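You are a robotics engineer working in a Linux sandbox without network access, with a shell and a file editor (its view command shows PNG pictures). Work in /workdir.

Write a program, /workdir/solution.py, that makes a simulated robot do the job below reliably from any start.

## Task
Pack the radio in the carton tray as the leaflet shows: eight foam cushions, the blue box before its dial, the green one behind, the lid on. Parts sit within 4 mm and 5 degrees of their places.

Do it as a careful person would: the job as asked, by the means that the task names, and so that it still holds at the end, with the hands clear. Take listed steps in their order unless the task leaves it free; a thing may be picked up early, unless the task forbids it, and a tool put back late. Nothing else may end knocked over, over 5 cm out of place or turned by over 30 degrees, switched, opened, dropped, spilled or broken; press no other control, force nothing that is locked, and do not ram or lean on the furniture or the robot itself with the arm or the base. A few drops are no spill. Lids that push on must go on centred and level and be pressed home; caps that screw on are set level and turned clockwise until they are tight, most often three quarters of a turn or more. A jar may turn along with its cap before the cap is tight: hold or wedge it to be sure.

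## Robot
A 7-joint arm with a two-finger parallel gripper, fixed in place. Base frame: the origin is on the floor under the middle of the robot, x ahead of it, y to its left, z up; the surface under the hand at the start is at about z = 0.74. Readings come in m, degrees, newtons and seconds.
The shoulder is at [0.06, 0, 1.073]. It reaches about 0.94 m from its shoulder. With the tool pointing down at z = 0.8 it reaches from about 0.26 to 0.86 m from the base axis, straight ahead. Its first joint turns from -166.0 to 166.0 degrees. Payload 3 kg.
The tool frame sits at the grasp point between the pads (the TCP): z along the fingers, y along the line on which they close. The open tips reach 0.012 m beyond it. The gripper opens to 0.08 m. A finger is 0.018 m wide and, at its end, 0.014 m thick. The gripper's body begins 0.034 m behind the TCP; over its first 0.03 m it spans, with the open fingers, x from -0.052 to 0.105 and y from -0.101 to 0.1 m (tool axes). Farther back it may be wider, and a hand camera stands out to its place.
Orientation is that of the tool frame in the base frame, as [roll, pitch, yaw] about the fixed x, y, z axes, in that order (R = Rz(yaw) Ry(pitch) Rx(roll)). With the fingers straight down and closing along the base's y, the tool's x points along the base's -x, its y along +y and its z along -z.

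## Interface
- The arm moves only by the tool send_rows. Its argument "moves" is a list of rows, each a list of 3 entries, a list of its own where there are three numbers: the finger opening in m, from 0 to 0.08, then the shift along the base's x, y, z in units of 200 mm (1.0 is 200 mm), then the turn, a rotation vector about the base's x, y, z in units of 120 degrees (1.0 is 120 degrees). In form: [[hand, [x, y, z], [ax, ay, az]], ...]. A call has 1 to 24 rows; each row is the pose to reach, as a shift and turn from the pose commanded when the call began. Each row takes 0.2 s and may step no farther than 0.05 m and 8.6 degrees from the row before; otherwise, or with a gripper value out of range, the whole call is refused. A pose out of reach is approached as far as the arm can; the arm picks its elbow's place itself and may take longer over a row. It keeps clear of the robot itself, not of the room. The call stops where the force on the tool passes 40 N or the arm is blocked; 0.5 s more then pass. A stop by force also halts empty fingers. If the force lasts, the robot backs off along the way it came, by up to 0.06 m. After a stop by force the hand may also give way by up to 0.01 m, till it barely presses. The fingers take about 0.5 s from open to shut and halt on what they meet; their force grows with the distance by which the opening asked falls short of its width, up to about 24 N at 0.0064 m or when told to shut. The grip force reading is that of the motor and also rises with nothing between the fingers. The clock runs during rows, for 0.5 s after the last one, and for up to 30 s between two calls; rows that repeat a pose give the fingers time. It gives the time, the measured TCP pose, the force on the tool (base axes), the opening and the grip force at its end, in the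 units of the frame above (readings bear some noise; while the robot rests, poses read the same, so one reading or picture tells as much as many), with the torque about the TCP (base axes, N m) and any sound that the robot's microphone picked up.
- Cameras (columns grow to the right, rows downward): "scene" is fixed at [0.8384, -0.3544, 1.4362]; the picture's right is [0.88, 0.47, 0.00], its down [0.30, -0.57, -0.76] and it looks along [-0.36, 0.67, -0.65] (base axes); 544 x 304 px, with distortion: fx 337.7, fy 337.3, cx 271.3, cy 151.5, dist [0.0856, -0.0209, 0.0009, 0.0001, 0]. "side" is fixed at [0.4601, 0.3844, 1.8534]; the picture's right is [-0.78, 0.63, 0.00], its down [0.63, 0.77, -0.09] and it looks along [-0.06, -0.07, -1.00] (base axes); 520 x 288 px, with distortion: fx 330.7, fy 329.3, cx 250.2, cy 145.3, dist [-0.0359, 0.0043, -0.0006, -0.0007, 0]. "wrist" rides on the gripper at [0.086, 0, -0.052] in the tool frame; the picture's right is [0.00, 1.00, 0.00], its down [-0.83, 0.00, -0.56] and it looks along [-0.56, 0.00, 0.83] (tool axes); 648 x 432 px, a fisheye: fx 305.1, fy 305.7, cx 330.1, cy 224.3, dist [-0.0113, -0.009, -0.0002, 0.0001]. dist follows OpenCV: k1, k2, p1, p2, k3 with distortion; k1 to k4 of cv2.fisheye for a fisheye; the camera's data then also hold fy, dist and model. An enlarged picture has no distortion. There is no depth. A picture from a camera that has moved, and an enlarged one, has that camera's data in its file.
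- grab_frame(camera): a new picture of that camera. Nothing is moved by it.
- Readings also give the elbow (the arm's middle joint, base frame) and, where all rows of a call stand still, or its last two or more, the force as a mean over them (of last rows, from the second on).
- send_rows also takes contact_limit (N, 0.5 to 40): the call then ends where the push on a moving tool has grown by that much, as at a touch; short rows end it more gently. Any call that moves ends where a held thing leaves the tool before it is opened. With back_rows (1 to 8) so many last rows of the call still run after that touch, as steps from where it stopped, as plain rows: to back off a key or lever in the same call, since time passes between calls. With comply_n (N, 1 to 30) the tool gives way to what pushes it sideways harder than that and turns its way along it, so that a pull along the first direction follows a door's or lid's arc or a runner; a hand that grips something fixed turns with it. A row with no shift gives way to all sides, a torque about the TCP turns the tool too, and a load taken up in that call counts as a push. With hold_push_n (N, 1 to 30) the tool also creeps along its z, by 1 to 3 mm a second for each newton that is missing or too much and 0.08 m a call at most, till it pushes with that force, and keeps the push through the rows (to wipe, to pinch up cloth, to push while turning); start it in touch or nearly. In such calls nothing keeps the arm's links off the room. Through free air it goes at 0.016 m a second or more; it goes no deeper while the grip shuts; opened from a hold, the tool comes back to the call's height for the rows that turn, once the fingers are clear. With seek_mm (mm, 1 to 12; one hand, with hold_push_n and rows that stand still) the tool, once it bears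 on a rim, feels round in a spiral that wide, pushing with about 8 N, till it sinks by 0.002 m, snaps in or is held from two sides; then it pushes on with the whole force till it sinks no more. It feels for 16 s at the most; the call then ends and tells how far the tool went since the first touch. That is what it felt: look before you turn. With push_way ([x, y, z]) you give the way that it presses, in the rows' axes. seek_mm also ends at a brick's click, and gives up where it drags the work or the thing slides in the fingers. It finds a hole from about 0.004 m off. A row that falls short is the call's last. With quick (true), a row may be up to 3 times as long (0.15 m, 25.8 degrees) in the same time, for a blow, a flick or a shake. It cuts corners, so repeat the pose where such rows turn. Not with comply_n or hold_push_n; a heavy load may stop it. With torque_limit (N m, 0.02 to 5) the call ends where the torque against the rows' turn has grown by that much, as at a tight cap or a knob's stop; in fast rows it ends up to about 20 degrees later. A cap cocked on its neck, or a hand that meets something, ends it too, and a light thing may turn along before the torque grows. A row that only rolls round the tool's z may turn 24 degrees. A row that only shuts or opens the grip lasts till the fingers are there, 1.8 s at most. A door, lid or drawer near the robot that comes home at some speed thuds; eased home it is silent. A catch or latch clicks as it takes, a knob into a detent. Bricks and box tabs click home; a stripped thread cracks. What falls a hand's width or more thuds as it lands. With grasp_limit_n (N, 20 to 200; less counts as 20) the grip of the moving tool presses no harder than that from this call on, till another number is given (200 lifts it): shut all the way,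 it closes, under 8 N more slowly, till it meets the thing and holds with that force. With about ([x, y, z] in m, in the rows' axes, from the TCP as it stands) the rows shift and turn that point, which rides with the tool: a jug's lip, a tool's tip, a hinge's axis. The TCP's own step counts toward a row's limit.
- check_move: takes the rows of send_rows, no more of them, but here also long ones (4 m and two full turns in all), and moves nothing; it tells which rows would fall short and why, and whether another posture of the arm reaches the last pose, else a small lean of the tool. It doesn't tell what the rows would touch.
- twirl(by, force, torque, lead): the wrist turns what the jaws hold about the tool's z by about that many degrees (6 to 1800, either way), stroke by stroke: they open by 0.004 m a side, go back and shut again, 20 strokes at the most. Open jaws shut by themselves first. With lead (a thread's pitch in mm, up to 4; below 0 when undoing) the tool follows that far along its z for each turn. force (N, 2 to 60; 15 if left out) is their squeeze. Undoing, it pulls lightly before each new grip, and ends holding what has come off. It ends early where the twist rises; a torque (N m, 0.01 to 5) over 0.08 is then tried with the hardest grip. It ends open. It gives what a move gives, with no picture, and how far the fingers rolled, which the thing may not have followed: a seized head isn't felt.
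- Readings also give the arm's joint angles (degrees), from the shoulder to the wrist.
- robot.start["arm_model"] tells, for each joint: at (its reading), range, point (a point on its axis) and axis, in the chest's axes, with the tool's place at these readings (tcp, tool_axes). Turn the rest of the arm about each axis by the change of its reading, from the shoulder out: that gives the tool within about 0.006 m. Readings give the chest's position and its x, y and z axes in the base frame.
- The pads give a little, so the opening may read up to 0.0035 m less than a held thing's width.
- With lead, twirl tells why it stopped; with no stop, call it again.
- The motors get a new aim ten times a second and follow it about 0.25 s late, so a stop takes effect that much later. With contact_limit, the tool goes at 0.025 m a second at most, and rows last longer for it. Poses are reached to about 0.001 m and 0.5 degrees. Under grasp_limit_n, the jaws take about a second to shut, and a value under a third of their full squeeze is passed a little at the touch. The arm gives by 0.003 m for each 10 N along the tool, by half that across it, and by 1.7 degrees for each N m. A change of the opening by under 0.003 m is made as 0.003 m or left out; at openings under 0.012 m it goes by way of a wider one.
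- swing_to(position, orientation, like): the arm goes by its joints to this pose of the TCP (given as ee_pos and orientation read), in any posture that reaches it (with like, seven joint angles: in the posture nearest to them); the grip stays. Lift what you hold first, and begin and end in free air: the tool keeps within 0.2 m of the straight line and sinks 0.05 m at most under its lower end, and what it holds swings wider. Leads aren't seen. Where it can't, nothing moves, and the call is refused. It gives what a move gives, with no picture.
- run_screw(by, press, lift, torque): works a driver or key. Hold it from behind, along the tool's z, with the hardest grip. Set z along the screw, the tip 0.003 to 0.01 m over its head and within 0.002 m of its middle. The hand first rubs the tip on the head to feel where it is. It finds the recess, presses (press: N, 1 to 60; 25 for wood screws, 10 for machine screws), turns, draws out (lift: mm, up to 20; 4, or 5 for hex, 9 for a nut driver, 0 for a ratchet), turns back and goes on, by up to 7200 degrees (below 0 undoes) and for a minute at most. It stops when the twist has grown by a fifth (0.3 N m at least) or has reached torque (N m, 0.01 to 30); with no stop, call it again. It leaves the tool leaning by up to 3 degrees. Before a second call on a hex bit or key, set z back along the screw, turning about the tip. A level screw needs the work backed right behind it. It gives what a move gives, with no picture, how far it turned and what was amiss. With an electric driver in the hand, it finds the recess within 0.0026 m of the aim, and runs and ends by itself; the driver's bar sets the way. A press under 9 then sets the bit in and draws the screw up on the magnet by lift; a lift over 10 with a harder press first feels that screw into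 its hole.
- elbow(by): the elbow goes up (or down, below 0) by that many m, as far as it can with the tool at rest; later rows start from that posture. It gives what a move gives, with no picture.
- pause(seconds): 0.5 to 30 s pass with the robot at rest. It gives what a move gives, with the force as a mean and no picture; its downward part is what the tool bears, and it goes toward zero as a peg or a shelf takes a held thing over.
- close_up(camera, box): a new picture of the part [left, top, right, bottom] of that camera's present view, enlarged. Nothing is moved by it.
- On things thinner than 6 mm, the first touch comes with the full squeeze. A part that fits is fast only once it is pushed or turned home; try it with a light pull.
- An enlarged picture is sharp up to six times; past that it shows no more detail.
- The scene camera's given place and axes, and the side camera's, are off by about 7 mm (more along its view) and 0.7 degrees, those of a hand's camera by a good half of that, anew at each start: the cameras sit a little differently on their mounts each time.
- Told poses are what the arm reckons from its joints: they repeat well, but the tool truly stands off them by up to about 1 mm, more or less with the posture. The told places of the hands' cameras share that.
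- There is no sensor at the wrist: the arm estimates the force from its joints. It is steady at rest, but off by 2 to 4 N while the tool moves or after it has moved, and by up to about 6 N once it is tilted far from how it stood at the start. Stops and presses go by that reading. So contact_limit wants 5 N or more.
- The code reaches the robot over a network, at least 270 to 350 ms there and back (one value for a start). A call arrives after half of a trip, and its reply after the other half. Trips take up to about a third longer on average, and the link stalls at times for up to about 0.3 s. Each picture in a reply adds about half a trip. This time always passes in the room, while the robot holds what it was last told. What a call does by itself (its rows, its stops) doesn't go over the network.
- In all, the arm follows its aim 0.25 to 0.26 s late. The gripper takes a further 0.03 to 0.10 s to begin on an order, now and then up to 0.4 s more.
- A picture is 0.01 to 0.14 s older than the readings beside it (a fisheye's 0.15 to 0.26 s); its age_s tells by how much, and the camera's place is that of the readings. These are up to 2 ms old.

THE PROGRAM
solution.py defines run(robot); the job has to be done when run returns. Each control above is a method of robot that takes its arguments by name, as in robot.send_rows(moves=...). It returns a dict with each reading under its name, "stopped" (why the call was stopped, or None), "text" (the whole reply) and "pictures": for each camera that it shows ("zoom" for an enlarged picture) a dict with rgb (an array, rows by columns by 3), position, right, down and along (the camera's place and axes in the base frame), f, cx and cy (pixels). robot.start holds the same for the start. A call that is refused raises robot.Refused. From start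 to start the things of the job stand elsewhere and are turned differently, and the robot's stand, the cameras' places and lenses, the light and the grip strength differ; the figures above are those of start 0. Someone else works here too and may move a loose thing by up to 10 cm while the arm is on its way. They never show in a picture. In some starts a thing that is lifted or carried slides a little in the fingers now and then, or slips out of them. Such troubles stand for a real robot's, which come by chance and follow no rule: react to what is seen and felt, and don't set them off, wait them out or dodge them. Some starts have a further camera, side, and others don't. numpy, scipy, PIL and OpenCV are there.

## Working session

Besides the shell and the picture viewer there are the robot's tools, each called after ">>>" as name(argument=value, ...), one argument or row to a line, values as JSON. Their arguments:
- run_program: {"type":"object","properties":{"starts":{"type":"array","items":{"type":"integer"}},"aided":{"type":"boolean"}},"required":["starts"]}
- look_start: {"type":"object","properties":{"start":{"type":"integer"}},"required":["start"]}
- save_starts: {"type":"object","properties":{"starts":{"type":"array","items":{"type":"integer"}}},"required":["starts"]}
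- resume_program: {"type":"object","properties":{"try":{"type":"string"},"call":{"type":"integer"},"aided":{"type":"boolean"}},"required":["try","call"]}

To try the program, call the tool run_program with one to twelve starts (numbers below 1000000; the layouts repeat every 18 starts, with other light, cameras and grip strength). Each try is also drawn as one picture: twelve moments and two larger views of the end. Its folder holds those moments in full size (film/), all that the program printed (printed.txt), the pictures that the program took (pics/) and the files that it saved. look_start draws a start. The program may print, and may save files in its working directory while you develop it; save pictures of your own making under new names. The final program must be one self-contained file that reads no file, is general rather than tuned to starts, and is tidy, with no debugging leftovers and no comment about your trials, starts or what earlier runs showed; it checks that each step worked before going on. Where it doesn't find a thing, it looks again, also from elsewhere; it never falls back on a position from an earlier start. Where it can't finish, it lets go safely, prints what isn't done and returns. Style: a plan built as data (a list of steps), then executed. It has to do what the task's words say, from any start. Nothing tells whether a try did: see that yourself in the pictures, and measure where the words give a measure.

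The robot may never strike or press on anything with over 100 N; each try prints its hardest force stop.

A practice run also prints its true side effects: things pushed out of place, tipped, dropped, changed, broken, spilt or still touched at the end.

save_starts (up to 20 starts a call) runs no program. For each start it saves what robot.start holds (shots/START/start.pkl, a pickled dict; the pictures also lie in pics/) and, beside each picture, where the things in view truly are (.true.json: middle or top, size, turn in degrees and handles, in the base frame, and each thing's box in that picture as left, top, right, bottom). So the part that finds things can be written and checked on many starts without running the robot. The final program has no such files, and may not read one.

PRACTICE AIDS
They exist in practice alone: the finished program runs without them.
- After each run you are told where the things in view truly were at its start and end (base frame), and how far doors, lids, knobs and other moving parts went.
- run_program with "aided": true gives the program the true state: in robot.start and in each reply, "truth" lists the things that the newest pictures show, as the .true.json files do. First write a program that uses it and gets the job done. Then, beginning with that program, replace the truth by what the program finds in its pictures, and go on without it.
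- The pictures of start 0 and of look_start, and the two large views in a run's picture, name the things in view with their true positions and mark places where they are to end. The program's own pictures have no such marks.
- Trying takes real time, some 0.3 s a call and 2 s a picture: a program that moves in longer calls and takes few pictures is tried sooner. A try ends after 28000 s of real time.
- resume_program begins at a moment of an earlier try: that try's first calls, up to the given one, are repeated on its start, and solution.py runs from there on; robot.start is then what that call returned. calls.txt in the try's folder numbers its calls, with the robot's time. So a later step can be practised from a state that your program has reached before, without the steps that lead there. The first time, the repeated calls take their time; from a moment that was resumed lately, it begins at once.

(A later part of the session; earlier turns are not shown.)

```bash
cd /workdir; ls; wc -l src/*.py; cat build.sh; cat src/10_base.py src/20_shapes.py
```

```text
build.sh
dev
pics
runs
shots
solution.py
src
src_v1
src_v2
src_v3
src_v4
start0
v
  107 src/10_base.py
  135 src/20_shapes.py
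  331 src/30_vision.py
  143 src/40_arm.py
  277 src/50_scene.py
  479 src/60_steps.py
 1472 total
#!/bin/bash
cd /workdir; cat src/*.py > solution.py
[ "$1" != final ] && cat dev/hook.py >> solution.py
[ -n "$2" ] && cat $2 >> solution.py
python -c "import ast;ast.parse(open('solution.py').read())" && wc -l solution.py
"""Packs the radio in its carton tray: cushions, radio, boxes, cushions, lid.

Every part is found in the wrist camera's pictures by fitting the edges of a block model to it.
Poses are 4 x 4 matrices; lengths are in metres and angles in radians.
"""
import functools
import itertools
from collections import Counter, namedtuple
from dataclasses import dataclass

import cv2
import numpy as np
from numpy.linalg import inv, norm
from scipy.optimize import least_squares
from scipy.spatial.transform import Rotation

MM = 0.001
DEG = np.pi / 180
TABLE_Z = 0.74


class Trouble(Exception):
    """The job can't be finished."""


class Dropped(Exception):
    """The held part has left the fingers."""


# ---------------------------------------------------------------- geometry

def pose(shift=(0, 0, 0), turn=(0, 0, 0)):
    matrix = np.eye(4)
    matrix[:3, :3] = Rotation.from_rotvec(turn).as_matrix()
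    matrix[:3, 3] = shift
    return matrix


def upright(x, y, z, yaw=0.0):
    return pose((x, y, z), (0, 0, yaw))


def raised(frame, height):
    return pose((0, 0, height)) @ frame


def levelled(frame, height):
    return upright(*frame[:2, 3], height, yaw_of(frame))


def motion(frame, change):
    """What a change along the frame's axes (shift, turn and a stretch along y) does in the base frame."""
    return frame @ pose(change[:3], change[3:6]) @ np.diag([1, 1 + change[6], 1, 1]) @ inv(frame)


def apply(frame, points):
    return np.asarray(points) @ frame[:3, :3].T + frame[:3, 3]


def turn_of(frame):
    return Rotation.from_matrix(frame[:3, :3]).as_rotvec()


def yaw_of(frame):
    return np.arctan2(frame[1, 0] - frame[0, 1], frame[0, 0] + frame[1, 1])


def lean_of(frame):
    return np.arccos(min(abs(frame[2, 2]), 1.0))


def wrap(angle, period=2 * np.pi):
    return (angle + period / 2) % period - period / 2


def unit(vectors):
    return vectors / (norm(vectors, axis=-1, keepdims=True) + 1e-12)


def corners_of(blocks):
    return np.array([corner for low, high in blocks for corner in itertools.product(*zip(low, high))])


def block(x0, x1, y0, y1, z0, z1):
    """The lower and upper corner of a block whose bounds are given in millimetres."""
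    return np.sort([[x0, y0, z0], [x1, y1, z1]], axis=0) * MM


def slab(length, width, z0, z1):
    return block(-length / 2, length / 2, -width / 2, width / 2, z0, z1)


def inside(points, blocks):
    points = points[..., None, :]
    return ((points > blocks[:, 0]) & (points < blocks[:, 1])).all(axis=-1).any(axis=-1)


def blocked(points, eye, blocks):
    """Tells for each point whether one of the blocks lies between it and the eye."""
    rays = (eye - points + 1e-9)[:, None]
    first = (blocks[:, 0] - points[:, None]) / rays
    second = (blocks[:, 1] - points[:, None]) / rays
    enter = np.minimum(first, second).max(axis=2)
    leave = np.maximum(first, second).min(axis=2)
    return ((leave > np.maximum(enter, 0)) & (enter < 1)).any(axis=1)


# ---------------------------------------------------------------- the parts

Edges = namedtuple("Edges", "points along first second convex")


def edges_of(blocks, spacing):
    """Points on the edges of joined blocks, with each edge's direction and its two faces' normals."""
    quadrants = np.array(list(itertools.product((-1, 1), repeat=2)))
    found = []
    for (low, high), axis, corner in itertools.product(blocks, range(3), quadrants):
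        axes = np.roll(np.eye(3), -axis, axis=0)
        count = int((high - low)[axis] / min(spacing, norm(high - low) / 8))
        for number in range(count):
            point = low + (high - low) * (0.5 + np.r_[(number + 0.5) / count - 0.5, corner / 2] @ axes)
            solid = inside(point + 0.1 * MM * quadrants @ axes[1:], blocks)
            if solid.sum() in (1, 3):
                convex = solid.sum() == 1
                outward = -quadrants[solid][0] if convex else quadrants[~solid][0]
                found.append((point, axes[0], outward[0] * axes[1], outward[1] * axes[2], convex))
    return Edges(*map(np.array, zip(*found)))


class Shape:
    """A kind of part in one of the ways it can rest: blocks in a frame whose origin is under its middle.

    Its colour is a range of log(red / green) and one of log(blue / green). Its outline from above repeats after
    a turn by its period. Trim is a handle or a label on the body.
    """

    def __init__(self, name, body, colour, rounding=0.4, period=180, trim=(), soft=False):
        self.name = name
        self.soft = soft
        self.body = np.array(body)
        self.blocks = np.array([*body, *trim])
        self.size = np.ptp(np.concatenate(body), axis=0)
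        self.colour = np.array(colour).T
        self.period = period * DEG
        self.edges = edges_of(self.blocks, norm(self.size) / 30)
        shares = np.array(list(itertools.product(np.linspace(0.15, 0.85, 5), np.linspace(0.2, 0.8, 3), [1])))
        self.skin = np.concatenate([low + (high - low) * shares + (0, 0, 0.2 * MM) for low, high in body])
        shares = np.array(list(itertools.product((0.15, 0.5, 0.85), repeat=3)))
        self.core = np.concatenate([low + (high - low) * shares for low, high in body])
        on_body = inside(self.edges.points, self.body + [[-0.1 * MM], [0.1 * MM]])
        self.rounding = rounding * MM * (on_body & self.edges.convex)


def cushion(plate, walls, period):
    body = [slab(56, 56, *plate), block(-28, -10, -28, 28, *walls), block(-10, 28, -28, -10, *walls)]
    return Shape("cushion", body, ((-0.07, 0.07), (-0.1, 0.06)), rounding=1.7, period=period, soft=True)


def box(name, colour):
    """A box that stands, lies flat or lies on its edge. Lying, it has the end with the barcode towards -y."""
    ways = ((slab(76, 15, 0, 120), []),
            (slab(76, 120, 0, 15), [block(-19, 19, -48, -30, 15, 15.3)]),
            (slab(15, 120, 0, 76), [block(-7.8, 7.8, -48, -30, 19, 57)]))
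    return [Shape(name, [body], colour, rounding=1, trim=label, soft=True) for body, label in ways]


def tray_body(length, width, wall, floor, height):
    x, y = length / 2 - wall, width / 2 - wall
    ends = [block(side * x, side * length / 2, -width / 2, width / 2, floor, height) for side in (-1, 1)]
    sides = [block(-x, x, side * y, side * width / 2, floor, height) for side in (-1, 1)]
    return [slab(length, width, 0, floor)] + ends + sides


CARTON = ((0.08, 0.4), (-0.6, -0.17))
TRAY = Shape("tray", tray_body(204, 154, 2.7, 3.7, 33.6), CARTON)
LOW_CAP = cushion((0, 18), (18, 56), period=360)
HIGH_CAP = cushion((38, 56), (0, 38), period=90)
RADIO = Shape("radio", [slab(160, 110, 0, 90)], ((0.35, 1.6), (-0.3, 0.1)), rounding=5, trim=[slab(68, 16, 98, 106.4)])
BLUE_BOX, *BLUE_LYING = box("blue box", ((-1.4, -0.1), (0.15, 1.2)))
GREEN_BOX, *GREEN_LYING = box("green box", ((-1.3, -0.33), (-0.9, -0.14)))
LID = Shape("lid", [slab(207, 157, 0, 26)], CARTON,
            trim=[slab(72, 16.5, 40, 48), *(block(side * 36, side * 44.5, -8, 8, 26, 26.3) for side in (-1, 1))])
RACK = Shape("rack", [slab(76, 40, 0, 22)], CARTON)
CAPS = [LOW_CAP, HIGH_CAP]
BOXES = [BLUE_BOX, GREEN_BOX]
LYING = BLUE_LYING + GREEN_LYING
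SHAPES = [TRAY, RADIO, LID] + CAPS + BOXES + LYING
QUARTER_TURNS = Rotation.create_group("O").as_rotvec()


@dataclass(eq=False)
class Part:
    shape: Shape
    pose: np.ndarray

    @property
    def middle(self):
        return apply(self.pose, (0, 0, self.shape.size[2] / 2))

    @property
    def top(self):
        return apply(self.pose, corners_of(self.shape.body))[:, 2].max()

    @property
    def outline(self):
        return apply(self.pose, self.shape.edges.points)

    def spans(self, points, margin):
        """Which points lie over or under the part, grown by the margin."""
        return (abs(apply(inv(self.pose), points)[..., :2]) < self.shape.size[:2] / 2 + margin).all(axis=-1)


def moved(parts, move):
    return [Part(part.shape, move @ part.pose) for part in parts]


def stances(part, shape):
    """The poses in which that shape fills the same space as the part; a lying box keeps its top."""
    core = apply(part.pose, corners_of(part.shape.body + [[MM], [-MM]]))
    centred = part.pose @ pose((0, 0, part.shape.size[2] / 2))
    poses = [centred @ pose(turn=turn) @ pose((0, 0, -shape.size[2] / 2)) for turn in QUARTER_TURNS]
    if part.shape in LYING and shape in BOXES:
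        poses = [stance for stance in poses if stance[:3, 2] @ part.pose[:3, 1] > 0.5]
    return [stance for stance in poses if inside(apply(inv(stance), core), shape.body).all()]


def touches(points, parts, aside, above):
    """Whether a point is in or under one of the parts, grown by these margins."""
    growth = [(-aside, -aside, -1), (aside, aside, above)]
    return any(inside(apply(inv(part.pose), points), part.shape.blocks + growth).any() for part in parts)


def finger_blocks(opening):
    half = opening / MM / 2
    tips = [block(-9.5, 9.5, side * half, side * (half + 14), -10, 12) for side in (-1, 1)]
    return np.array(tips + [block(-11, 11, side * half, side * (half + 27), -34, -10) for side in (-1, 1)])


# The gripper's body, the camera and the wrist, in the tool's frame.
HAND = np.array([block(-52, 35, -102, 102, -100, -34), block(35, 105, -22, 22, -100, -34), slab(130, 130, -260, -100)])
```

```bash
cd /workdir; cat src/30_vision.py
```

```text
# ---------------------------------------------------------------- seeing

Fit = namedtuple("Fit", "parts score count change", defaults=[None])
BLURS = (4.0, 2.0, 1.0)
FEWEST_POINTS = 12


def freedom(shift, turn, stretch=1e-5):
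    """How far a pose may be off: millimetres along and degrees about each axis, and a share of its width."""
    return np.r_[np.multiply(shift, MM), np.multiply(turn, DEG), stretch]


def sample(image, pixels):
    places = pixels.reshape(-1, pixels.shape[-2], 2).astype(np.float32)
    values = cv2.remap(image, places, None, cv2.INTER_LINEAR, borderMode=cv2.BORDER_REPLICATE)
    return values.reshape(pixels.shape[:-1] + image.shape[2:])


def doubled(normals):
    """Directions at twice their angle, so that opposite ones are alike."""
    return np.stack([normals[..., 0] ** 2 - normals[..., 1] ** 2, 2 * normals[..., 0] * normals[..., 1]], axis=-1)


def hue_of(rgb):
    logs = np.log(rgb + 12)
    return logs[..., [0, 2]] - logs[..., [1]]


def likeness(rgb, shape):
    """1 where the colour is the shape's, falling to 0 for other colours."""
    hue = hue_of(rgb)
    return np.clip(1 - norm(hue - np.clip(hue, *shape.colour), axis=-1) / 0.06, 0, 1).astype(np.float32)


def grain_of(rgb):
    """The doubled normal of the edge at each pixel: of length 1 at a clear edge, short in a plain area."""
    layers = np.dstack([np.log(rgb.mean(axis=2) + 30), 1.5 * hue_of(cv2.GaussianBlur(rgb, None, 0.8))])
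    slopes = np.stack([cv2.Sobel(layers, -1, 1, 0), cv2.Sobel(layers, -1, 0, 1)], axis=-1) / 8
    return doubled(slopes).sum(axis=2) / ((slopes ** 2).sum(axis=(2, 3))[..., None] + 0.015 ** 2)


def told_pose(picture):
    axes = np.column_stack([picture["right"], picture["down"], picture["along"]])
    return pose(picture["position"], Rotation.from_matrix(axes).as_rotvec())


class View:
    """A picture of the wrist camera, which is told to sit at mount on the tool and is off that by skew."""

    def __init__(self, picture, opening, mount, skew):
        self.rgb = cv2.GaussianBlur(picture["rgb"].astype(np.float32), None, 0.6)
        self.focus = np.array([picture["f"], picture["fy"]])
        self.centre = np.array([picture["cx"], picture["cy"]])
        self.bend = np.r_[picture["dist"][3::-1], 1]
        self.told = told_pose(picture)
        self.camera = self.told @ skew
        self.tool = self.told @ inv(mount)
        self.hand = np.vstack([finger_blocks(opening), HAND[:1]])
        grain = grain_of(self.rgb)
        self.grain = {blur: cv2.GaussianBlur(grain, None, blur) for blur in BLURS}

    def project(self, points, camera=None):
        local = apply(inv(self.camera if camera is None else camera), points)
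        angle = np.arctan2(norm(local[..., :2], axis=-1), local[..., 2]).clip(max=1.3)
        return self.centre + self.focus * unit(local[..., :2]) * (angle * np.polyval(self.bend, angle ** 2))[..., None]

    def ahead(self, level):
        """The x and y at which the camera's axis meets that level."""
        eye, along = self.camera[:3, 3], self.camera[:3, 2]
        return eye[:2] + along[:2] * (level - eye[2]) / along[2]

    def shows(self, points, parts=()):
        """Which points are in the picture, hidden neither by the hand nor by one of the parts."""
        pixels = self.project(points)
        shown = ((pixels > 4) & (pixels < np.subtract(self.rgb.shape[1::-1], 5))).all(axis=1)
        shown &= norm((pixels - self.centre) / self.focus, axis=1) < 56 * DEG
        for frame, blocks in [(self.tool, self.hand)] + [(part.pose, part.shape.blocks) for part in parts]:
            back = inv(frame)
            shown[shown] = ~blocked(apply(back, points[shown]), apply(back, self.camera[:3, 3]), blocks)
        return shown

    def edges(self, part, everything):
        """The part's edge points that are in view; a rounded edge is seen where the line of sight grazes it."""
        points, along, first, second, convex = part.shape.edges
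        rays = apply(inv(part.pose), self.camera[:3, 3]) - points
        facing = np.column_stack([(unit(rays) * first).sum(axis=1), (unit(rays) * second).sum(axis=1)])
        outline = convex & (facing.prod(axis=1) < 0)
        outward = unit(np.where(outline[:, None], abs(facing[:, 1:]) * first + abs(facing[:, :1]) * second,
                                first + second))
        seen = outline | (facing.min(axis=1) > 0.05)
        seen &= self.shows(apply(part.pose, points + 0.2 * MM * (first + second)), everything)
        points = apply(part.pose, points + part.shape.rounding[:, None] * (outward - first - second))[seen]
        pixels = self.project(points)
        ways = unit(self.project(points + MM * along[seen] @ part.pose[:3, :3].T) - pixels)
        blur = 0.5 * part.shape.rounding * ~outline * self.focus[0] / norm(rays, axis=1)
        return points, pixels, ways[:, ::-1] * (1, -1), blur[seen]


@dataclass
class Sight:
    """Edge points in a view: their pixels, their edges' normals there, and how blurred those are."""
    view: View
    points: np.ndarray
    pixels: np.ndarray
    normals: np.ndarray
    blur: np.ndarray

    def agreement(self, blur=BLURS[-1], shifts=0):
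        """For each point, how well the picture has an edge there that runs the right way."""
        return (sample(self.view.grain[blur], self.pixels + shifts) * doubled(self.normals)).sum(axis=-1)

    def snapped(self, reach):
        """The pixels moved across their edges onto the picture's, without those that meet none."""
        steps = np.arange(-reach - 1, reach + 1.1, 0.5)
        across = self.pixels[:, None] + steps[:, None] * self.normals[:, None]
        ways = self.normals[:, None, ::-1] * (1, -1)
        lines = np.mean([sample(self.view.rgb, across + side * ways) for side in (-3, -1.5, 0, 1.5, 3)], axis=0)
        slope = norm(lines[:, 2:] - lines[:, :-2], axis=-1) / (norm(lines.mean(axis=1), axis=-1)[:, None] + 50)
        before, here, after = slope[:, :-2], slope[:, 1:-1], slope[:, 2:]
        peaks = ((here >= before) & (here > after)) * here * np.exp(-2 * (steps[2:-2] / reach) ** 2)
        best = np.arange(len(peaks)), peaks.argmax(axis=1)
        offsets = steps[2:-2][best[1]] + 0.25 * ((after - before) / (abs(2 * here - before - after) + 1e-9))[best]
        pixels = self.pixels + offsets[:, None] * self.normals
        blur = np.hypot(self.blur, 0.03 / (here[best] + 1e-9))
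        met = peaks[best] > 0.01
        return Sight(self.view, self.points[met], pixels[met], self.normals[met], blur[met])

    def shifts(self, move, camera=None):
        return self.view.project(apply(move, self.points), camera) - self.pixels

    def misfit(self, move, camera=None):
        return (self.shifts(move, camera) * self.normals).sum(axis=1) / np.hypot(0.8, self.blur)


def sights_of(views, parts, others):
    """What each of the views shows of the parts, if that is enough to go by."""
    sights = [Sight(view, *map(np.concatenate, zip(*[view.edges(part, [*parts, *others]) for part in parts])))
              for view in views]
    return [sight for sight in sights if len(sight.points) >= FEWEST_POINTS]


def best_change(errors, spread, first):
    """The change, expected to be of about the size of spread, that makes all errors but the stray ones small."""
    def costs(scaled):
        gaps = errors(scaled * spread)
        return np.r_[np.sign(gaps) * np.sqrt(np.log1p(gaps ** 2)), scaled]

    return least_squares(costs, first / spread, xtol=1e-4, ftol=1e-4, max_nfev=25).x * spread


def search(sights, spread, frame):
    """Tries many changes of pose, ever closer to those that agree best with the pictures."""
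    slopes = [(sight, 10 * np.array([sight.shifts(motion(frame, change)) for change in np.diag(spread / 10)]))
              for sight in sights]
    across = np.hstack([(slope * sight.normals).sum(axis=2) for sight, slope in slopes])
    pixels_moved = np.sqrt((across ** 2).mean(axis=1)) + 1e-6
    random = np.random.default_rng(0)
    tries = np.vstack([0 * spread, random.normal(size=(1500, len(spread)))])
    for blur in np.repeat(BLURS, 2):
        scores = np.hstack([sight.agreement(blur, np.tensordot(tries, slope, 1)) for sight, slope in slopes])
        best = tries[np.argsort(0.003 * (tries ** 2).sum(axis=1) - scores.mean(axis=1))[:30]]
        jitter = random.normal(size=(600, len(spread))) * np.minimum(0.6 * blur / pixels_moved, 0.4)
        tries = np.vstack([best, np.repeat(best, 20, axis=0) + jitter])
    return best[0] * spread


def judge(views, parts, others):
    """Scores parts where they are taken to be, from 0 to 1, by their edges and their upper faces' colour."""
    sights = sights_of(views, parts, others)
    if not sights:
        return Fit(parts, 0.0, 0)
    colours = []
    for view, part in itertools.product(views, parts):
        skin = apply(part.pose, part.shape.skin)
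        colours.extend(likeness(sample(view.rgb, view.project(skin)), part.shape)[view.shows(skin, [*parts, *others])])
    colour = min(np.mean(colours) / 0.6, 1) if len(colours) > 3 else 1
    agreement = np.concatenate([sight.agreement() for sight in sights])
    return Fit(parts, agreement.mean() * colour, len(agreement))


def evidence(found):
    """Grows with each edge point that the pictures bear out and falls with each that they don't."""
    return (found.score - 0.35) * found.count


def fit(views, parts, others, spread, frame=None):
    """Moves the parts, as one body and by about spread along the frame's axes, to where the pictures have them."""
    frame = parts[0].pose if frame is None else frame
    change = 0 * spread
    for reach in (None, 4, 3, 2):
        back = inv(motion(frame, change))
        sights = sights_of(views, moved(parts, motion(frame, change)), others)
        if sights and reach is None:
            change = search(sights, spread, frame)
        elif sights:
            sights = [sight.snapped(reach) for sight in sights]
            change = best_change(lambda new: np.hstack([sight.misfit(motion(frame, new) @ back) for sight in sights]),
                                 spread, change)
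    return judge(views, moved(parts, motion(frame, change)), others)._replace(change=change)


def fit_warily(views, parts, others, spreads, frame):
    """The fit within the first, narrow spread, unless that within the second is clearly better."""
    narrow, wide = [fit(views, parts, others, spread, frame) for spread in spreads]
    return wide if wide.score > narrow.score + 0.03 else narrow


def guises(part):
    """What else a part with this outline could be: a cushion opens up or down, towards any corner."""
    if part.shape in CAPS:
        return [Part(shape, part.pose @ upright(0, 0, 0, turn * 90 * DEG)) for shape in CAPS for turn in range(4)]
    return [part] + [Part(part.shape, part.pose @ upright(0, 0, 0, np.pi))] * (part.shape in LYING)


def recognise(views, part, others, spread):
    """Fits a loose part, then takes the guise that the pictures bear out best."""
    found = fit(views, [part], others, spread)
    likeliest = sorted(guises(found.parts[0]), key=lambda guise: -evidence(judge(views, [guise], others)))
    return max([fit(views, [guise], others, spread / 3) for guise in likeliest[:2]], key=evidence)


def spot(view, shape, count, ground):
    """Likely poses of such a part at that height, found by its top face in a picture redrawn as from above."""
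    step = max(shape.size[0] / 45, 2 * MM)
    level = ground + shape.size[2]
    eye, along = view.camera[:3, 3], view.camera[:3, 2]
    extent = np.arange(-1.1, 1.1, step / (eye[2] - level)) * (eye[2] - level)
    x, y = np.meshgrid(*[extent + eye[axis] + along[axis] * (eye[2] - level) for axis in (0, 1)])
    places = np.dstack([x, y, np.full_like(x, level)])
    blurred = cv2.GaussianBlur(view.rgb, None, 0.3 * step * view.focus[0] / (eye[2] - level))
    above = sample(blurred, view.project(places))
    shown = view.shows(places.reshape(-1, 3)).reshape(x.shape).astype(np.float32)
    grain = cv2.GaussianBlur(grain_of(above), None, 1.0) * shown[..., None]
    layers = [grain[..., 0], grain[..., 1], likeness(above, shape) * shown]

    outline = abs(shape.edges.points[:, 2] - shape.size[2]) < 0.5 * MM
    radius = int(norm(shape.size[:2]) / 2 / step) + 1
    cells = np.dstack([*np.meshgrid(*[np.arange(-radius, radius + 1) * step] * 2), np.zeros((2 * radius + 1,) * 2)])
    yaws = np.arange(0, shape.period, 6 * DEG)
    scores = []
    for yaw in yaws:
        turn = upright(0, 0, 0, yaw)
        columns, rows = (apply(turn, shape.edges.points[outline])[:, :2] / step + radius).round().astype(int).T
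        rim = np.zeros(cells.shape[:2] + (2,))
        np.add.at(rim, (rows, columns), -doubled(apply(turn, shape.edges.along[outline])) / outline.sum())
        face = (abs(apply(inv(turn), cells)[..., :2]) < shape.size[:2] / 2 - step).all(axis=-1)
        first, second, colour = (cv2.filter2D(layer, -1, kernel, borderType=cv2.BORDER_CONSTANT)
                                 for layer, kernel in zip(layers, (rim[..., 0], rim[..., 1], face / face.sum())))
        scores.append((first + second) * colour)
    best, best_yaw = np.max(scores, axis=0), yaws[np.argmax(scores, axis=0)]
    poses = []
    while len(poses) < count and best.max() > 0.12:
        peak = np.unravel_index(best.argmax(), best.shape)
        poses.append(upright(x[peak], y[peak], ground, best_yaw[peak]))
        best[np.hypot(x - x[peak], y - y[peak]) < 0.4 * shape.size[1]] = 0
    return poses


def likely_middles(views, shape, others, random):
    """Points over the table and the others, and their odds of being the middle of a blob of the shape's colour."""
    count = (300, 1000)
    middles = np.dstack([*random.uniform(-0.35, 0.35, (2, *count)), np.full(count, TABLE_Z)])
    middles[..., :2] += random.choice([view.ahead(TABLE_Z) for view in views], count)
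    for part in sorted(others, key=lambda part: part.top):
        middles[part.spans(middles, 0) & (random.random(count) < 0.5), 2] = part.top
    middles[..., 2] += shape.size.min() / 2 + random.exponential(0.025, count)
    odds, sightings = np.ones(count), np.zeros(count)
    for view in views:
        colour = likeness(view.rgb, shape)
        blobs = cv2.GaussianBlur(colour, None, 5) - cv2.GaussianBlur(colour, None, norm(shape.size) * view.focus[0])
        shown = view.shows(middles.reshape(-1, 3), others).reshape(count)
        odds[shown] *= 0.1 + 5 * sample(blobs, view.project(middles))[shown].clip(min=0)
        sightings += shown
    odds = (odds * (sightings > 1) + 1e-9).ravel()
    return middles.reshape(-1, 3), odds / odds.sum()


def spot_fallen(views, shape, others, count):
    """Likely poses of a part that may lie tilted: random tries, the best of which climb to where they fit."""
    points, along, first, second, _ = edges_of(np.array([[-shape.size / 2, shape.size / 2]]), 1)

    def scores(tries, blur):
        turns = Rotation.from_rotvec(tries[:, 3:]).as_matrix().transpose(0, 2, 1)
        places = tries[:, None, :3] + points @ turns
        total = 0
        for view in views:
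            rays = view.camera[:3, 3] - places
            seen = np.maximum(((first @ turns) * rays).sum(axis=-1), ((second @ turns) * rays).sum(axis=-1)) > 0
            pixels = view.project(places)
            ways = unit(view.project(places + MM * along @ turns) - pixels)
            total -= (sample(view.grain[blur], pixels) * doubled(ways) * seen[..., None]).sum(axis=(1, 2))
        return total

    random = np.random.default_rng(0)
    turns = Rotation.random(200000, random_state=random)
    turns = turns[turns.apply((0, 0, 1))[:, 2] > np.cos(55 * DEG)].as_rotvec()
    middles, odds = likely_middles(views, shape, others, random)
    tries = np.hstack([random.choice(middles, len(turns), p=odds), turns])
    best = tries[np.argsort(-np.hstack([scores(some, BLURS[0]) for some in np.array_split(tries, 10)]))[:250]]
    for blur in np.repeat(BLURS, (4, 2, 1)):
        jitter = blur * MM * np.repeat([1, 2.5 / norm(shape.size)], 3) * random.normal(size=(20, len(best), 6))
        tries = best + jitter * np.linspace(0, 1.5, 20)[:, None, None]
        results = scores(tries.reshape(-1, 6), blur).reshape(20, -1)
        best = tries[results.argmax(axis=0), np.arange(len(best))]
    best = best[np.argsort(-results.max(axis=0))]
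    poses = []
    while len(poses) < count and len(best):
        poses.append(pose(best[0, :3], best[0, 3:]) @ pose((0, 0, -shape.size[2] / 2)))
        best = best[norm(best[:, :3] - best[0, :3], axis=1) > 15 * MM]
    return poses


def calibrate(views, tray):
    """The camera's skew on its mount that makes views of the tray from several sides agree."""
    sights = []
    for view in views:
        found = fit([view], [tray], [], freedom((5, 5, 4), (0.5, 0.5, 1.5)))
        if found.score > 0.6:
            sights.append((sights_of([view], found.parts, [])[0].snapped(2), inv(found.parts[0].pose)))
    if len(sights) < 4:
        return None
    level = levelled(tray.pose, TABLE_Z)

    def errors(change):
        skew, tray_pose = pose(change[:3], change[3:6]), level @ upright(*change[6:8], 0, change[8])
        return np.hstack([sight.misfit(tray_pose @ back, sight.view.told @ skew) for sight, back in sights])

    change = best_change(errors, np.r_[freedom((4, 4, 6), (0.5, 0.5, 0.5))[:6], 0.01, 0.01, 3 * DEG], np.zeros(9))
    return pose(change[:3], change[3:6]) if np.median(abs(errors(change))) < 0.8 else None
```

```bash
cd /workdir; cat src/40_arm.py src/50_scene.py
```

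```text
# ---------------------------------------------------------------- the arm

SHOULDER = np.array([0.06, 0.0, 1.073])
FINGERS_DOWN = np.diag([-1.0, 1.0, -1.0, 1.0])
WIDE_OPEN = 0.08


def tool_at(position, heading, pitch=0.0):
    """Fingers down, the camera looking along the heading; a pitch above zero lifts the camera's side."""
    return upright(*position, heading) @ FINGERS_DOWN @ pose(turn=(0, pitch, 0))


def bearing(position):
    return np.arctan2(position[1] - SHOULDER[1], position[0] - SHOULDER[0])


def towards(azimuth):
    return np.array([np.cos(azimuth), np.sin(azimuth), 0])


def around(azimuth, radius, height):
    return np.r_[SHOULDER[:2], height] + radius * towards(azimuth)


def wrist_turn(tool):
    """How far the last joint stands from the middle of its range."""
    return wrap(yaw_of(tool @ FINGERS_DOWN) - bearing(tool[:3, 3]) - 45 * DEG)


def wrist_of(tool):
    """The wrist's place, and the directions of the forearm and of the link after it, with the elbow upright."""
    along = tool[:3, 2]
    flange = tool[:3, 3] - SHOULDER - 0.207 * along
    forearm = unit(flange * (1, 1, 0))
    for _ in range(3):
        link = unit(forearm - (forearm @ along) * along)
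        wrist = flange - 0.088 * link
        bend = np.arccos(min((wrist @ wrist + 0.393 ** 2 - 0.327 ** 2) / (2 * 0.393 * norm(wrist)), 1))
        slope = np.arcsin(unit(wrist)[2]) - bend - 12 * DEG
        forearm = np.r_[unit(wrist[:2]) * np.cos(slope), np.sin(slope)]
    return SHOULDER + wrist, forearm, link


def reachable(tool, nearest=0.28):
    """Whether the arm gets there with a bent elbow, the wrist bent the usual way and room left in the last joint."""
    wrist, forearm, link = wrist_of(tool)
    last_joint = wrap(np.arctan2(-link @ tool[:3, 1], -link @ tool[:3, 0]) - 45 * DEG)
    return (nearest < norm(wrist - SHOULDER) < 0.713 and forearm @ tool[:3, 2] < np.cos(10 * DEG)
            and link @ towards(bearing(wrist)) > 0.1 and abs(last_joint) < 135 * DEG and -tool[2, 2] > np.cos(63 * DEG))


def waypoints(start, goal, step):
    """Poses on an arc round the robot to the goal, turning the way round that the last joint allows."""
    ends = []
    for tool in (start, goal):
        azimuth = bearing(tool[:3, 3])
        heading = wrist_turn(tool) + azimuth + 45 * DEG
        lean = turn_of(tool @ inv(tool_at((0, 0, 0), heading)))
        ends.append(np.r_[azimuth, norm(tool[:2, 3] - SHOULDER[:2]), tool[2, 3], heading, lean])
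    change = ends[1] - ends[0]
    length = norm(change[:3] * (max(ends[0][1], ends[1][1]), 1, 1))
    count = int(max(length / step, (abs(change[3]) + norm(change[4:])) / (8 * DEG))) + 1
    return [pose(around(*at[:3]), at[4:]) @ tool_at((0, 0, 0), at[3]) for at in np.linspace(*ends, count + 1)[1:]]


class Arm:
    """Moves the tool to poses in the base frame.

    Rows count from the commanded pose, so that pose (aim) is kept here and checked against the readings.
    """

    def __init__(self, robot):
        self.robot = robot
        self.read(robot.start)
        self.aim = self.tool.copy()
        self.agreed = 1
        self.opening = WIDE_OPEN
        self.loaded = False

    def read(self, reply):
        turn = Rotation.from_euler("xyz", reply["orientation"], degrees=True).as_rotvec()
        self.tool = pose(reply["ee_pos"], turn)
        self.width = reply["gripper_width"]
        self.force = np.array(reply["contact_force"])
        self.elbow = np.array(reply["elbow"])
        self.twisted = abs(reply["joint angles"][2]) > 75
        self.stopped = reply["stopped"]

    def send(self, poses, openings=None, **options):
        openings = [self.opening] * len(poses) if openings is None else openings
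        rows = [[float(opening), ((to[:3, 3] - self.aim[:3, 3]) / 0.2).tolist(),
                 (turn_of(to @ inv(self.aim)) / (120 * DEG)).tolist()] for to, opening in zip(poses, openings)]
        self.opening = openings[-1]
        self.read(self.robot.send_rows(moves=rows, **options))
        self.aim = poses[-1].copy()
        arrived = not self.stopped and norm(self.tool[:3, 3] - self.aim[:3, 3]) < 6 * MM
        if not arrived:
            self.aim, self.agreed = self.tool.copy(), 0
        if self.loaded and (self.width < 4 * MM or "left the tool" in str(self.stopped)):
            raise Dropped
        return arrived

    def move(self, *goals, step=0.04, touch=None):
        """Goes through the goals, and ends early at a push of touch newtons. Tells whether it arrived."""
        poses = [self.aim]
        for goal in goals:
            poses += waypoints(poses[-1], goal, step) + [goal]
        options = {"contact_limit": touch} if touch else {}
        for first in range(1, len(poses), 20):
            if not self.send(poses[first:first + 20], **options):
                return False
            sideways = (self.elbow - SHOULDER) @ towards(bearing(self.aim[:3, 3]) + 90 * DEG)
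            if abs(sideways) > 0.12 and not touch:
                self.read(self.robot.elbow(by=0.2))
        if not self.loaded and not touch:
            self.agreed += 1
            share = max(1 / self.agreed, 0.1)
            shift = share * (self.tool[:3, 3] - self.aim[:3, 3])
            self.aim[:3, :3] = pose(turn=share * turn_of(self.tool @ inv(self.aim)))[:3, :3] @ self.aim[:3, :3]
            self.aim[:3, 3] += shift
        return True

    def swing(self, goal):
        """Goes to a pose in free air by the joints, which also sets the elbow upright. Tells whether it arrived."""
        angles = Rotation.from_matrix(goal[:3, :3]).as_euler("xyz", degrees=True).tolist()
        posture = [float(bearing(goal[:3, 3]) / DEG), 15, 0, 95, 0, 80, 0]
        try:
            self.read(self.robot.swing_to(position=goal[:3, 3].tolist(), orientation=angles, like=posture))
        except self.robot.Refused:
            return False
        self.aim, self.agreed = self.tool.copy(), 0
        return not self.stopped

    def wipe(self, shift, push):
        """Draws the tool along by the shift while it keeps pushing downwards with that many newtons."""
        poses = [pose(share * shift) @ self.aim for share in np.r_[0, 0, 0, np.linspace(0, 1, 21)]]
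        self.send(poses, hold_push_n=push, push_way=[0, 0, -1])
        self.aim, self.agreed = self.tool.copy(), 0

    def set_fingers(self, opening, **options):
        self.send([self.aim], [opening], **options)


# ---------------------------------------------------------------- the scene

ROUGHLY = freedom((6, 6, 3), (0.2, 0.2, 4))
NEARBY = freedom((8, 8, 4), (2, 2, 5))
LEVEL = freedom((3, 3, 0.4), (0.15, 0.15, 1.5))
CLOSELY = freedom((1.2, 1.2, 0.4), (0.15, 0.15, 0.8))
UNMOVED = freedom((0.3, 0.3, 0.3), (0.1, 0.1, 0.15))
STAYED = freedom((0.15, 1.2, 0.15), (1, 0.1, 1))
SLID = freedom((3, 1.2, 4), (1, 3, 1))
GOOD_SCORE, POOR_SCORE = 0.55, 0.3
BOARD_Z = TABLE_Z + 10 * MM
LOOKOUT_Z = 1.11
HOVER = 0.05
# Rounds of places to look from, as degrees round the robot and metres from it.
LOOKOUTS = ([(80, 0.64), (65, 0.48), (45, 0.6), (25, 0.48), (10, 0.66), (-10, 0.55)],
            [(100, 0.55), (75, 0.5), (55, 0.7), (35, 0.42), (25, 0.7), (0, 0.45), (-20, 0.68), (-45, 0.55)],
            [(130, 0.55), (90, 0.7), (55, 0.45), (40, 0.72), (10, 0.55), (-5, 0.72), (-70, 0.55), (-105, 0.55)])
# Degrees of heading, metres and degrees of pitch from which the tray is seen to calibrate the camera.
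STATIONS = ((-70, 0.3, 0), (-10, 0.22, -12), (45, 0.33, 15), (105, 0.22, 0), (165, 0.3, 0), (45, 0.24, -20))
HAND_POINTS = np.concatenate([np.mgrid[low[0]:high[0]:9j, low[1]:high[1]:17j, low[2]:high[2]:3j].reshape(3, -1).T
                              for low, high in HAND])
WRIST_POINTS = 0.065 * unit(np.array(list(itertools.product((-1, 0, 1), (-1, 0, 1), (-1, 0)))))


@functools.cache
def finger_points(opening):
    return edges_of(finger_blocks(opening), 3 * MM).points


def is_clear(tools, opening, obstacles, aside, above, load=()):
    """Whether the hand, with the points of its load, keeps these margins from the obstacles and the boards."""
    bulk = np.vstack([points for tool in tools
                      for points in (apply(tool, np.vstack([HAND_POINTS, *load])), wrist_of(tool)[0] + WRIST_POINTS)])
    fingers = np.vstack([apply(tool, finger_points(opening)) for tool in tools])
    return (bulk[:, 2].min() > BOARD_Z + above and fingers[:, 2].min() > TABLE_Z - 2 * MM
            and not touches(np.vstack([bulk, fingers]), obstacles, aside, above))


def collides(part, others):
    """Whether the part would fill some of the same space as one of the others."""
    def enters(first, second):
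        points = apply(inv(second.pose) @ first.pose, first.shape.core)
        return inside(points, second.shape.body + [[3 * MM], [-3 * MM]]).any()

    return any(enters(part, other) or enters(other, part) for other in others)


class Scene:
    """Knows where the parts are (loose, held or in the pack, which begins with the tray) and moves among them."""

    def __init__(self, robot, shapes):
        self.robot = robot
        self.arm = Arm(robot)
        self.mount = inv(self.arm.tool) @ told_pose(robot.start["pictures"]["wrist"])
        self.skew = np.eye(4)
        self.names = Counter(shape.name for shape in shapes)
        self.loose, self.pack, self.places, self.racks = [], [], [], {}
        self.held = self.grip = self.grip_width = None

    def standing(self, *but):
        return [part for part in self.loose + self.pack if part not in but]

    def obstacles(self, *but):
        return self.standing(*but) + list(self.racks.values())

    def is_on_pack(self, part):
        return self.pack[0].spans(part.middle, 10 * MM)

    def missing(self):
        return self.names - Counter(part.shape.name for part in self.standing())

    def go_high(self, goal):
        """Rises clear of everything and swings to a pose up there, which also untwists the arm."""
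        if self.arm.aim[2, 3] < LOOKOUT_Z - 0.02:
            self.arm.move(raised(self.arm.aim, LOOKOUT_Z - self.arm.aim[2, 3]))
        return self.arm.swing(goal)

    def travel(self, goal):
        """Goes up, across and down to the goal, no higher than the parts on the way call for."""
        if self.arm.twisted and not self.held:
            self.go_high(tool_at(around(bearing(goal[:3, 3]), 0.55, LOOKOUT_Z), bearing(goal[:3, 3])))
        start = self.arm.aim
        load = [apply(inv(self.grip), self.held.shape.edges.points)] if self.held else []
        for height in np.arange(min(start[2, 3], goal[2, 3]), 1.3, 0.01):
            ends = [raised(end, max(height - end[2, 3], 0)) for end in (start, goal)]
            if is_clear(waypoints(*ends, 0.02), self.arm.opening, self.obstacles(), 15 * MM, 12 * MM, load):
                break
        if self.held:
            return self.arm.move(*ends) and self.arm.move(goal, touch=12)
        return self.arm.move(*ends, goal)

    def look(self):
        picture = self.robot.grab_frame(camera="wrist")["pictures"]["wrist"]
        return [View(picture, self.arm.width, self.mount, self.skew)]

    def look_at(self, target, distance, headings, pitches=(0, -10, -20, -30)):
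        """The view of the target from the first of the headings and pitches that the arm can take, if any."""
        in_view = apply(self.mount, distance * np.array([0, -np.sin(8 * DEG), np.cos(8 * DEG)]))
        for pitch, heading in itertools.product(np.multiply(pitches, DEG), headings):
            tool = tool_at(target - apply(tool_at((0, 0, 0), heading, pitch), in_view), heading, pitch)
            if reachable(tool, 0.31) and is_clear([tool], self.arm.opening, self.obstacles(), 15 * MM, 20 * MM):
                return self.look() if self.travel(tool) else []
        return []

    def look_round(self, target, distance, yaw, pitches=(-10, -20, 0, -30)):
        """Two views of the target, along or square to that yaw, from as near the robot's side as can be."""
        headings = yaw + np.arange(4) * 90 * DEG
        views = []
        for heading in sorted(headings, key=lambda heading: abs(wrap(heading - bearing(target) - 10 * DEG))):
            if len(views) < 2:
                views += self.look_at(target, distance, heading + np.array([0, 20, -20]) * DEG, pitches)
        return views

    def missing_shapes(self):
        """What the missing parts can look like; at the start, nothing has fallen over yet."""
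        return [shape for shape in SHAPES if shape.name in self.missing() and (self.pack or shape not in LYING)]

    def adopt(self, fits, views):
        """Adds the fitted parts, the most evident first. With a calibrated camera, all views have to bear them out."""
        for found in sorted(fits, key=evidence, reverse=True):
            part, = found.parts
            if found.score > 0.5 and part.shape.name in self.missing() and not collides(part, self.standing()):
                found = fit(views, [part], self.standing(), NEARBY) if self.pack else found
                if found.score > 0.5 and part.middle[2] > TABLE_Z:
                    self.loose += found.parts

    def discover_level(self, views, ground, allowed=lambda part: True):
        """Adds the missing parts that the views show standing level at that height."""
        guesses = [(view, Part(shape, place)) for view, shape in itertools.product(views, self.missing_shapes())
                   for place in spot(view, shape, 8 if shape in CAPS else 3, ground)]
        self.adopt([recognise([view], guess, self.standing(), ROUGHLY) for view, guess in guesses
                    if allowed(guess) and not collides(guess, self.standing())], views)

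    def discover(self, views):
        """Adds the missing parts that the views show: level on the table, level on the pack, and lying tilted."""
        self.discover_level(views, TABLE_Z + 5 * MM)
        for top in sorted({round(part.top, 2) for part in self.pack}, reverse=True):
            self.discover_level(views, top, self.is_on_pack)
        if self.pack and len(views) > 1:
            self.adopt([recognise(views, Part(shape, place), self.standing(), NEARBY)
                        for shape in self.missing_shapes() for place in spot_fallen(views, shape, self.standing(), 3)],
                       views)

    def survey(self):
        """Looks over the table, each time from other places, until no part is missing."""
        for lookouts in LOOKOUTS:
            if not self.missing():
                return
            tools = [tool_at(around(azimuth * DEG, radius, LOOKOUT_Z), azimuth * DEG, 12 * DEG)
                     for azimuth, radius in lookouts]
            if norm(tools[-1] - self.arm.aim) < norm(tools[0] - self.arm.aim):
                tools.reverse()
            self.discover([view for tool in tools if self.go_high(tool) for view in self.look()])

    def search_round(self, place, guesses=()):
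        """Looks for the missing parts near a place where one was last known to be, and then all over the table."""
        headings = bearing(place) + np.add.outer([-60, 0, 60], [0, 30, -30]) * DEG
        views = [view for choices in headings for view in self.look_at((*place[:2], BOARD_Z), 0.38, choices)]
        if self.pack:
            self.see_group(views, self.pack, (CLOSELY, ROUGHLY))
        self.adopt([recognise(views, guess, self.standing(), NEARBY) for guess in guesses], views)
        self.discover(views)
        self.survey()

    def inspect(self, part):
        """Looks closely at a loose part, across its corners, and returns it as it is seen, or None if it is gone."""
        views = self.look_round(part.middle, 0.12 + norm(part.shape.size), yaw_of(part.pose) + 45 * DEG)
        self.loose.remove(part)
        found = recognise(views, part, self.standing(), NEARBY)
        if found.score < GOOD_SCORE:
            self.search_round(part.middle)
            return None
        part, = found.parts
        if lean_of(part.pose) < 2 * DEG:
            part, = fit(views, [Part(part.shape, levelled(part.pose, part.pose[2, 3]))], self.standing(), CLOSELY).parts
        self.loose.append(part)
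        return part

    def locate(self, name, order=lambda part: 0):
        """The first loose part of that name in the given order, freshly seen, or None if it had to be sought anew."""
        if all(part.shape.name != name for part in self.loose):
            self.survey()
        known = [part for part in self.loose if part.shape.name == name]
        if not known:
            raise Trouble(f"no {name} is to be seen")
        return self.inspect(min(known, key=order))

    def begin(self):
        """Finds the parts, and by the tray how the camera sits on the hand."""
        tray = self.locate(TRAY.name)
        if not tray:
            return
        views = [view for turn, distance, pitch in STATIONS
                 for view in self.look_at(tray.middle, distance, [bearing(tray.middle) + turn * DEG], [pitch])]
        skew = calibrate(views, tray)
        if skew is None:
            return
        self.skew = skew
        if tray := self.inspect(tray):
            self.loose.remove(tray)
            self.pack = [Part(TRAY, levelled(tray.pose, TABLE_Z))]
            self.places = [Part(part.shape, levelled(part.pose, BOARD_Z)) for part in self.loose]

    def depth(self, point):
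        """How far the point lies inside the stretch of table on which parts have stood; below zero outside it."""
        outlines = np.vstack([part.outline[:, :2] for part in self.places + self.pack])
        return cv2.pointPolygonTest(cv2.convexHull(outlines.astype(np.float32)), point[:2], True)

    def take(self, part, taken, width):
        """Notes that the fingers hold the part, which counts as taken from now on, where it is that wide."""
        self.loose.remove(part)
        self.held, self.grip, self.grip_width = taken, inv(taken.pose) @ self.arm.tool, width
        self.arm.loaded = True
        if part.shape is LID and part.pose[2, 3] < BOARD_Z + 5 * MM:
            self.places.append(Part(LID, levelled(part.pose, BOARD_Z)))
        if part.shape in BOXES:
            self.racks.setdefault(part.shape, Part(RACK, raised(part.pose, -2 * MM)))

    def let_go(self):
        """Opens the fingers just enough, lifts the hand and returns the part as it was left."""
        arm = self.arm
        arm.loaded = False
        arm.set_fingers(min(self.grip_width + 12 * MM, WIDE_OPEN))
        part, self.held = Part(self.held.shape, arm.tool @ inv(self.grip)), None
        arm.move(raised(arm.aim, HOVER), step=0.02)
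        return part

    def squashed(self):
        """The held part as it looks: a soft one shrinks as a whole along the line on which the fingers close."""
        share = min((self.arm.width + 0.6 * MM) / self.grip_width, 1) if self.held.shape.soft else 1
        return Part(self.held.shape, self.arm.tool @ np.diag([1, share, 1, 1]) @ inv(self.grip))

    def see_held(self, views):
        """Updates the grip and tells whether the held part was seen; it has slid only if that fits clearly better."""
        stretch = 0.6 * MM / self.arm.width if self.held.shape.soft else 1e-5
        spreads = [np.r_[spread[:6], stretch] for spread in (STAYED, SLID)]
        found = fit_warily(views, [self.squashed()], self.standing(), spreads, self.arm.tool)
        if found.score > GOOD_SCORE:
            self.grip = self.grip @ inv(pose(found.change[:3], found.change[3:6]))
        return found.score > POOR_SCORE

    def see_group(self, views, group, spreads, least=GOOD_SCORE):
        """Updates the places of parts that stand together, and tells whether they were seen."""
        middle = raised(group[0].pose, np.mean([part.middle[2] for part in group]) - group[0].pose[2, 3])
        others = self.standing(*group) + ([self.squashed()] if self.held else [])
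        found = fit_warily(views, group, others, spreads, middle)
        if found.score < least or found.count < 80:
            return False
        for part in group:
            part.pose = motion(middle, found.change * (1, 1, 0, 0, 0, 1, 0)) @ part.pose
        return True

    def see_pack(self, pitch):
        """Two views in which the pack is seen; if it isn't where it was, it is sought from above first."""
        for distance, least in ((0.36, GOOD_SCORE), (0.42, GOOD_SCORE), (None, POOR_SCORE)):
            yaw = yaw_of(self.pack[0].pose)
            middle = np.mean([part.middle for part in self.pack], axis=0)
            views = self.look_round(middle, 0.28, yaw + 45 * DEG, (pitch, -20, 0, -30))
            if self.see_group(views, self.pack, (CLOSELY, ROUGHLY), least):
                return views
            if distance:
                self.find_pack(self.look_round(middle, distance, yaw, (10, 0, -10)))
        raise Trouble("the pack isn't to be seen")

    def find_pack(self, views):
        """Moves the pack to where the views best bear it out, going by the tray's rim or the radio's top."""
        moves = [np.eye(4)]
        for view, base in itertools.product(views, [part for part in self.pack if part.shape in (TRAY, RADIO)]):
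            for place in spot(view, base.shape, 3, base.pose[2, 3]):
                yaw = yaw_of(base.pose) + wrap(yaw_of(place) - yaw_of(base.pose), np.pi)
                if norm(place[:3, 3] - base.pose[:3, 3]) < 0.15:
                    moves.append(upright(*place[:3, 3], yaw) @ inv(base.pose))
        best = max([fit(views, moved(self.pack, move), self.loose, ROUGHLY) for move in moves], key=evidence)
        for part, seen in zip(self.pack, best.parts):
            part.pose = levelled(seen.pose, part.pose[2, 3])
```

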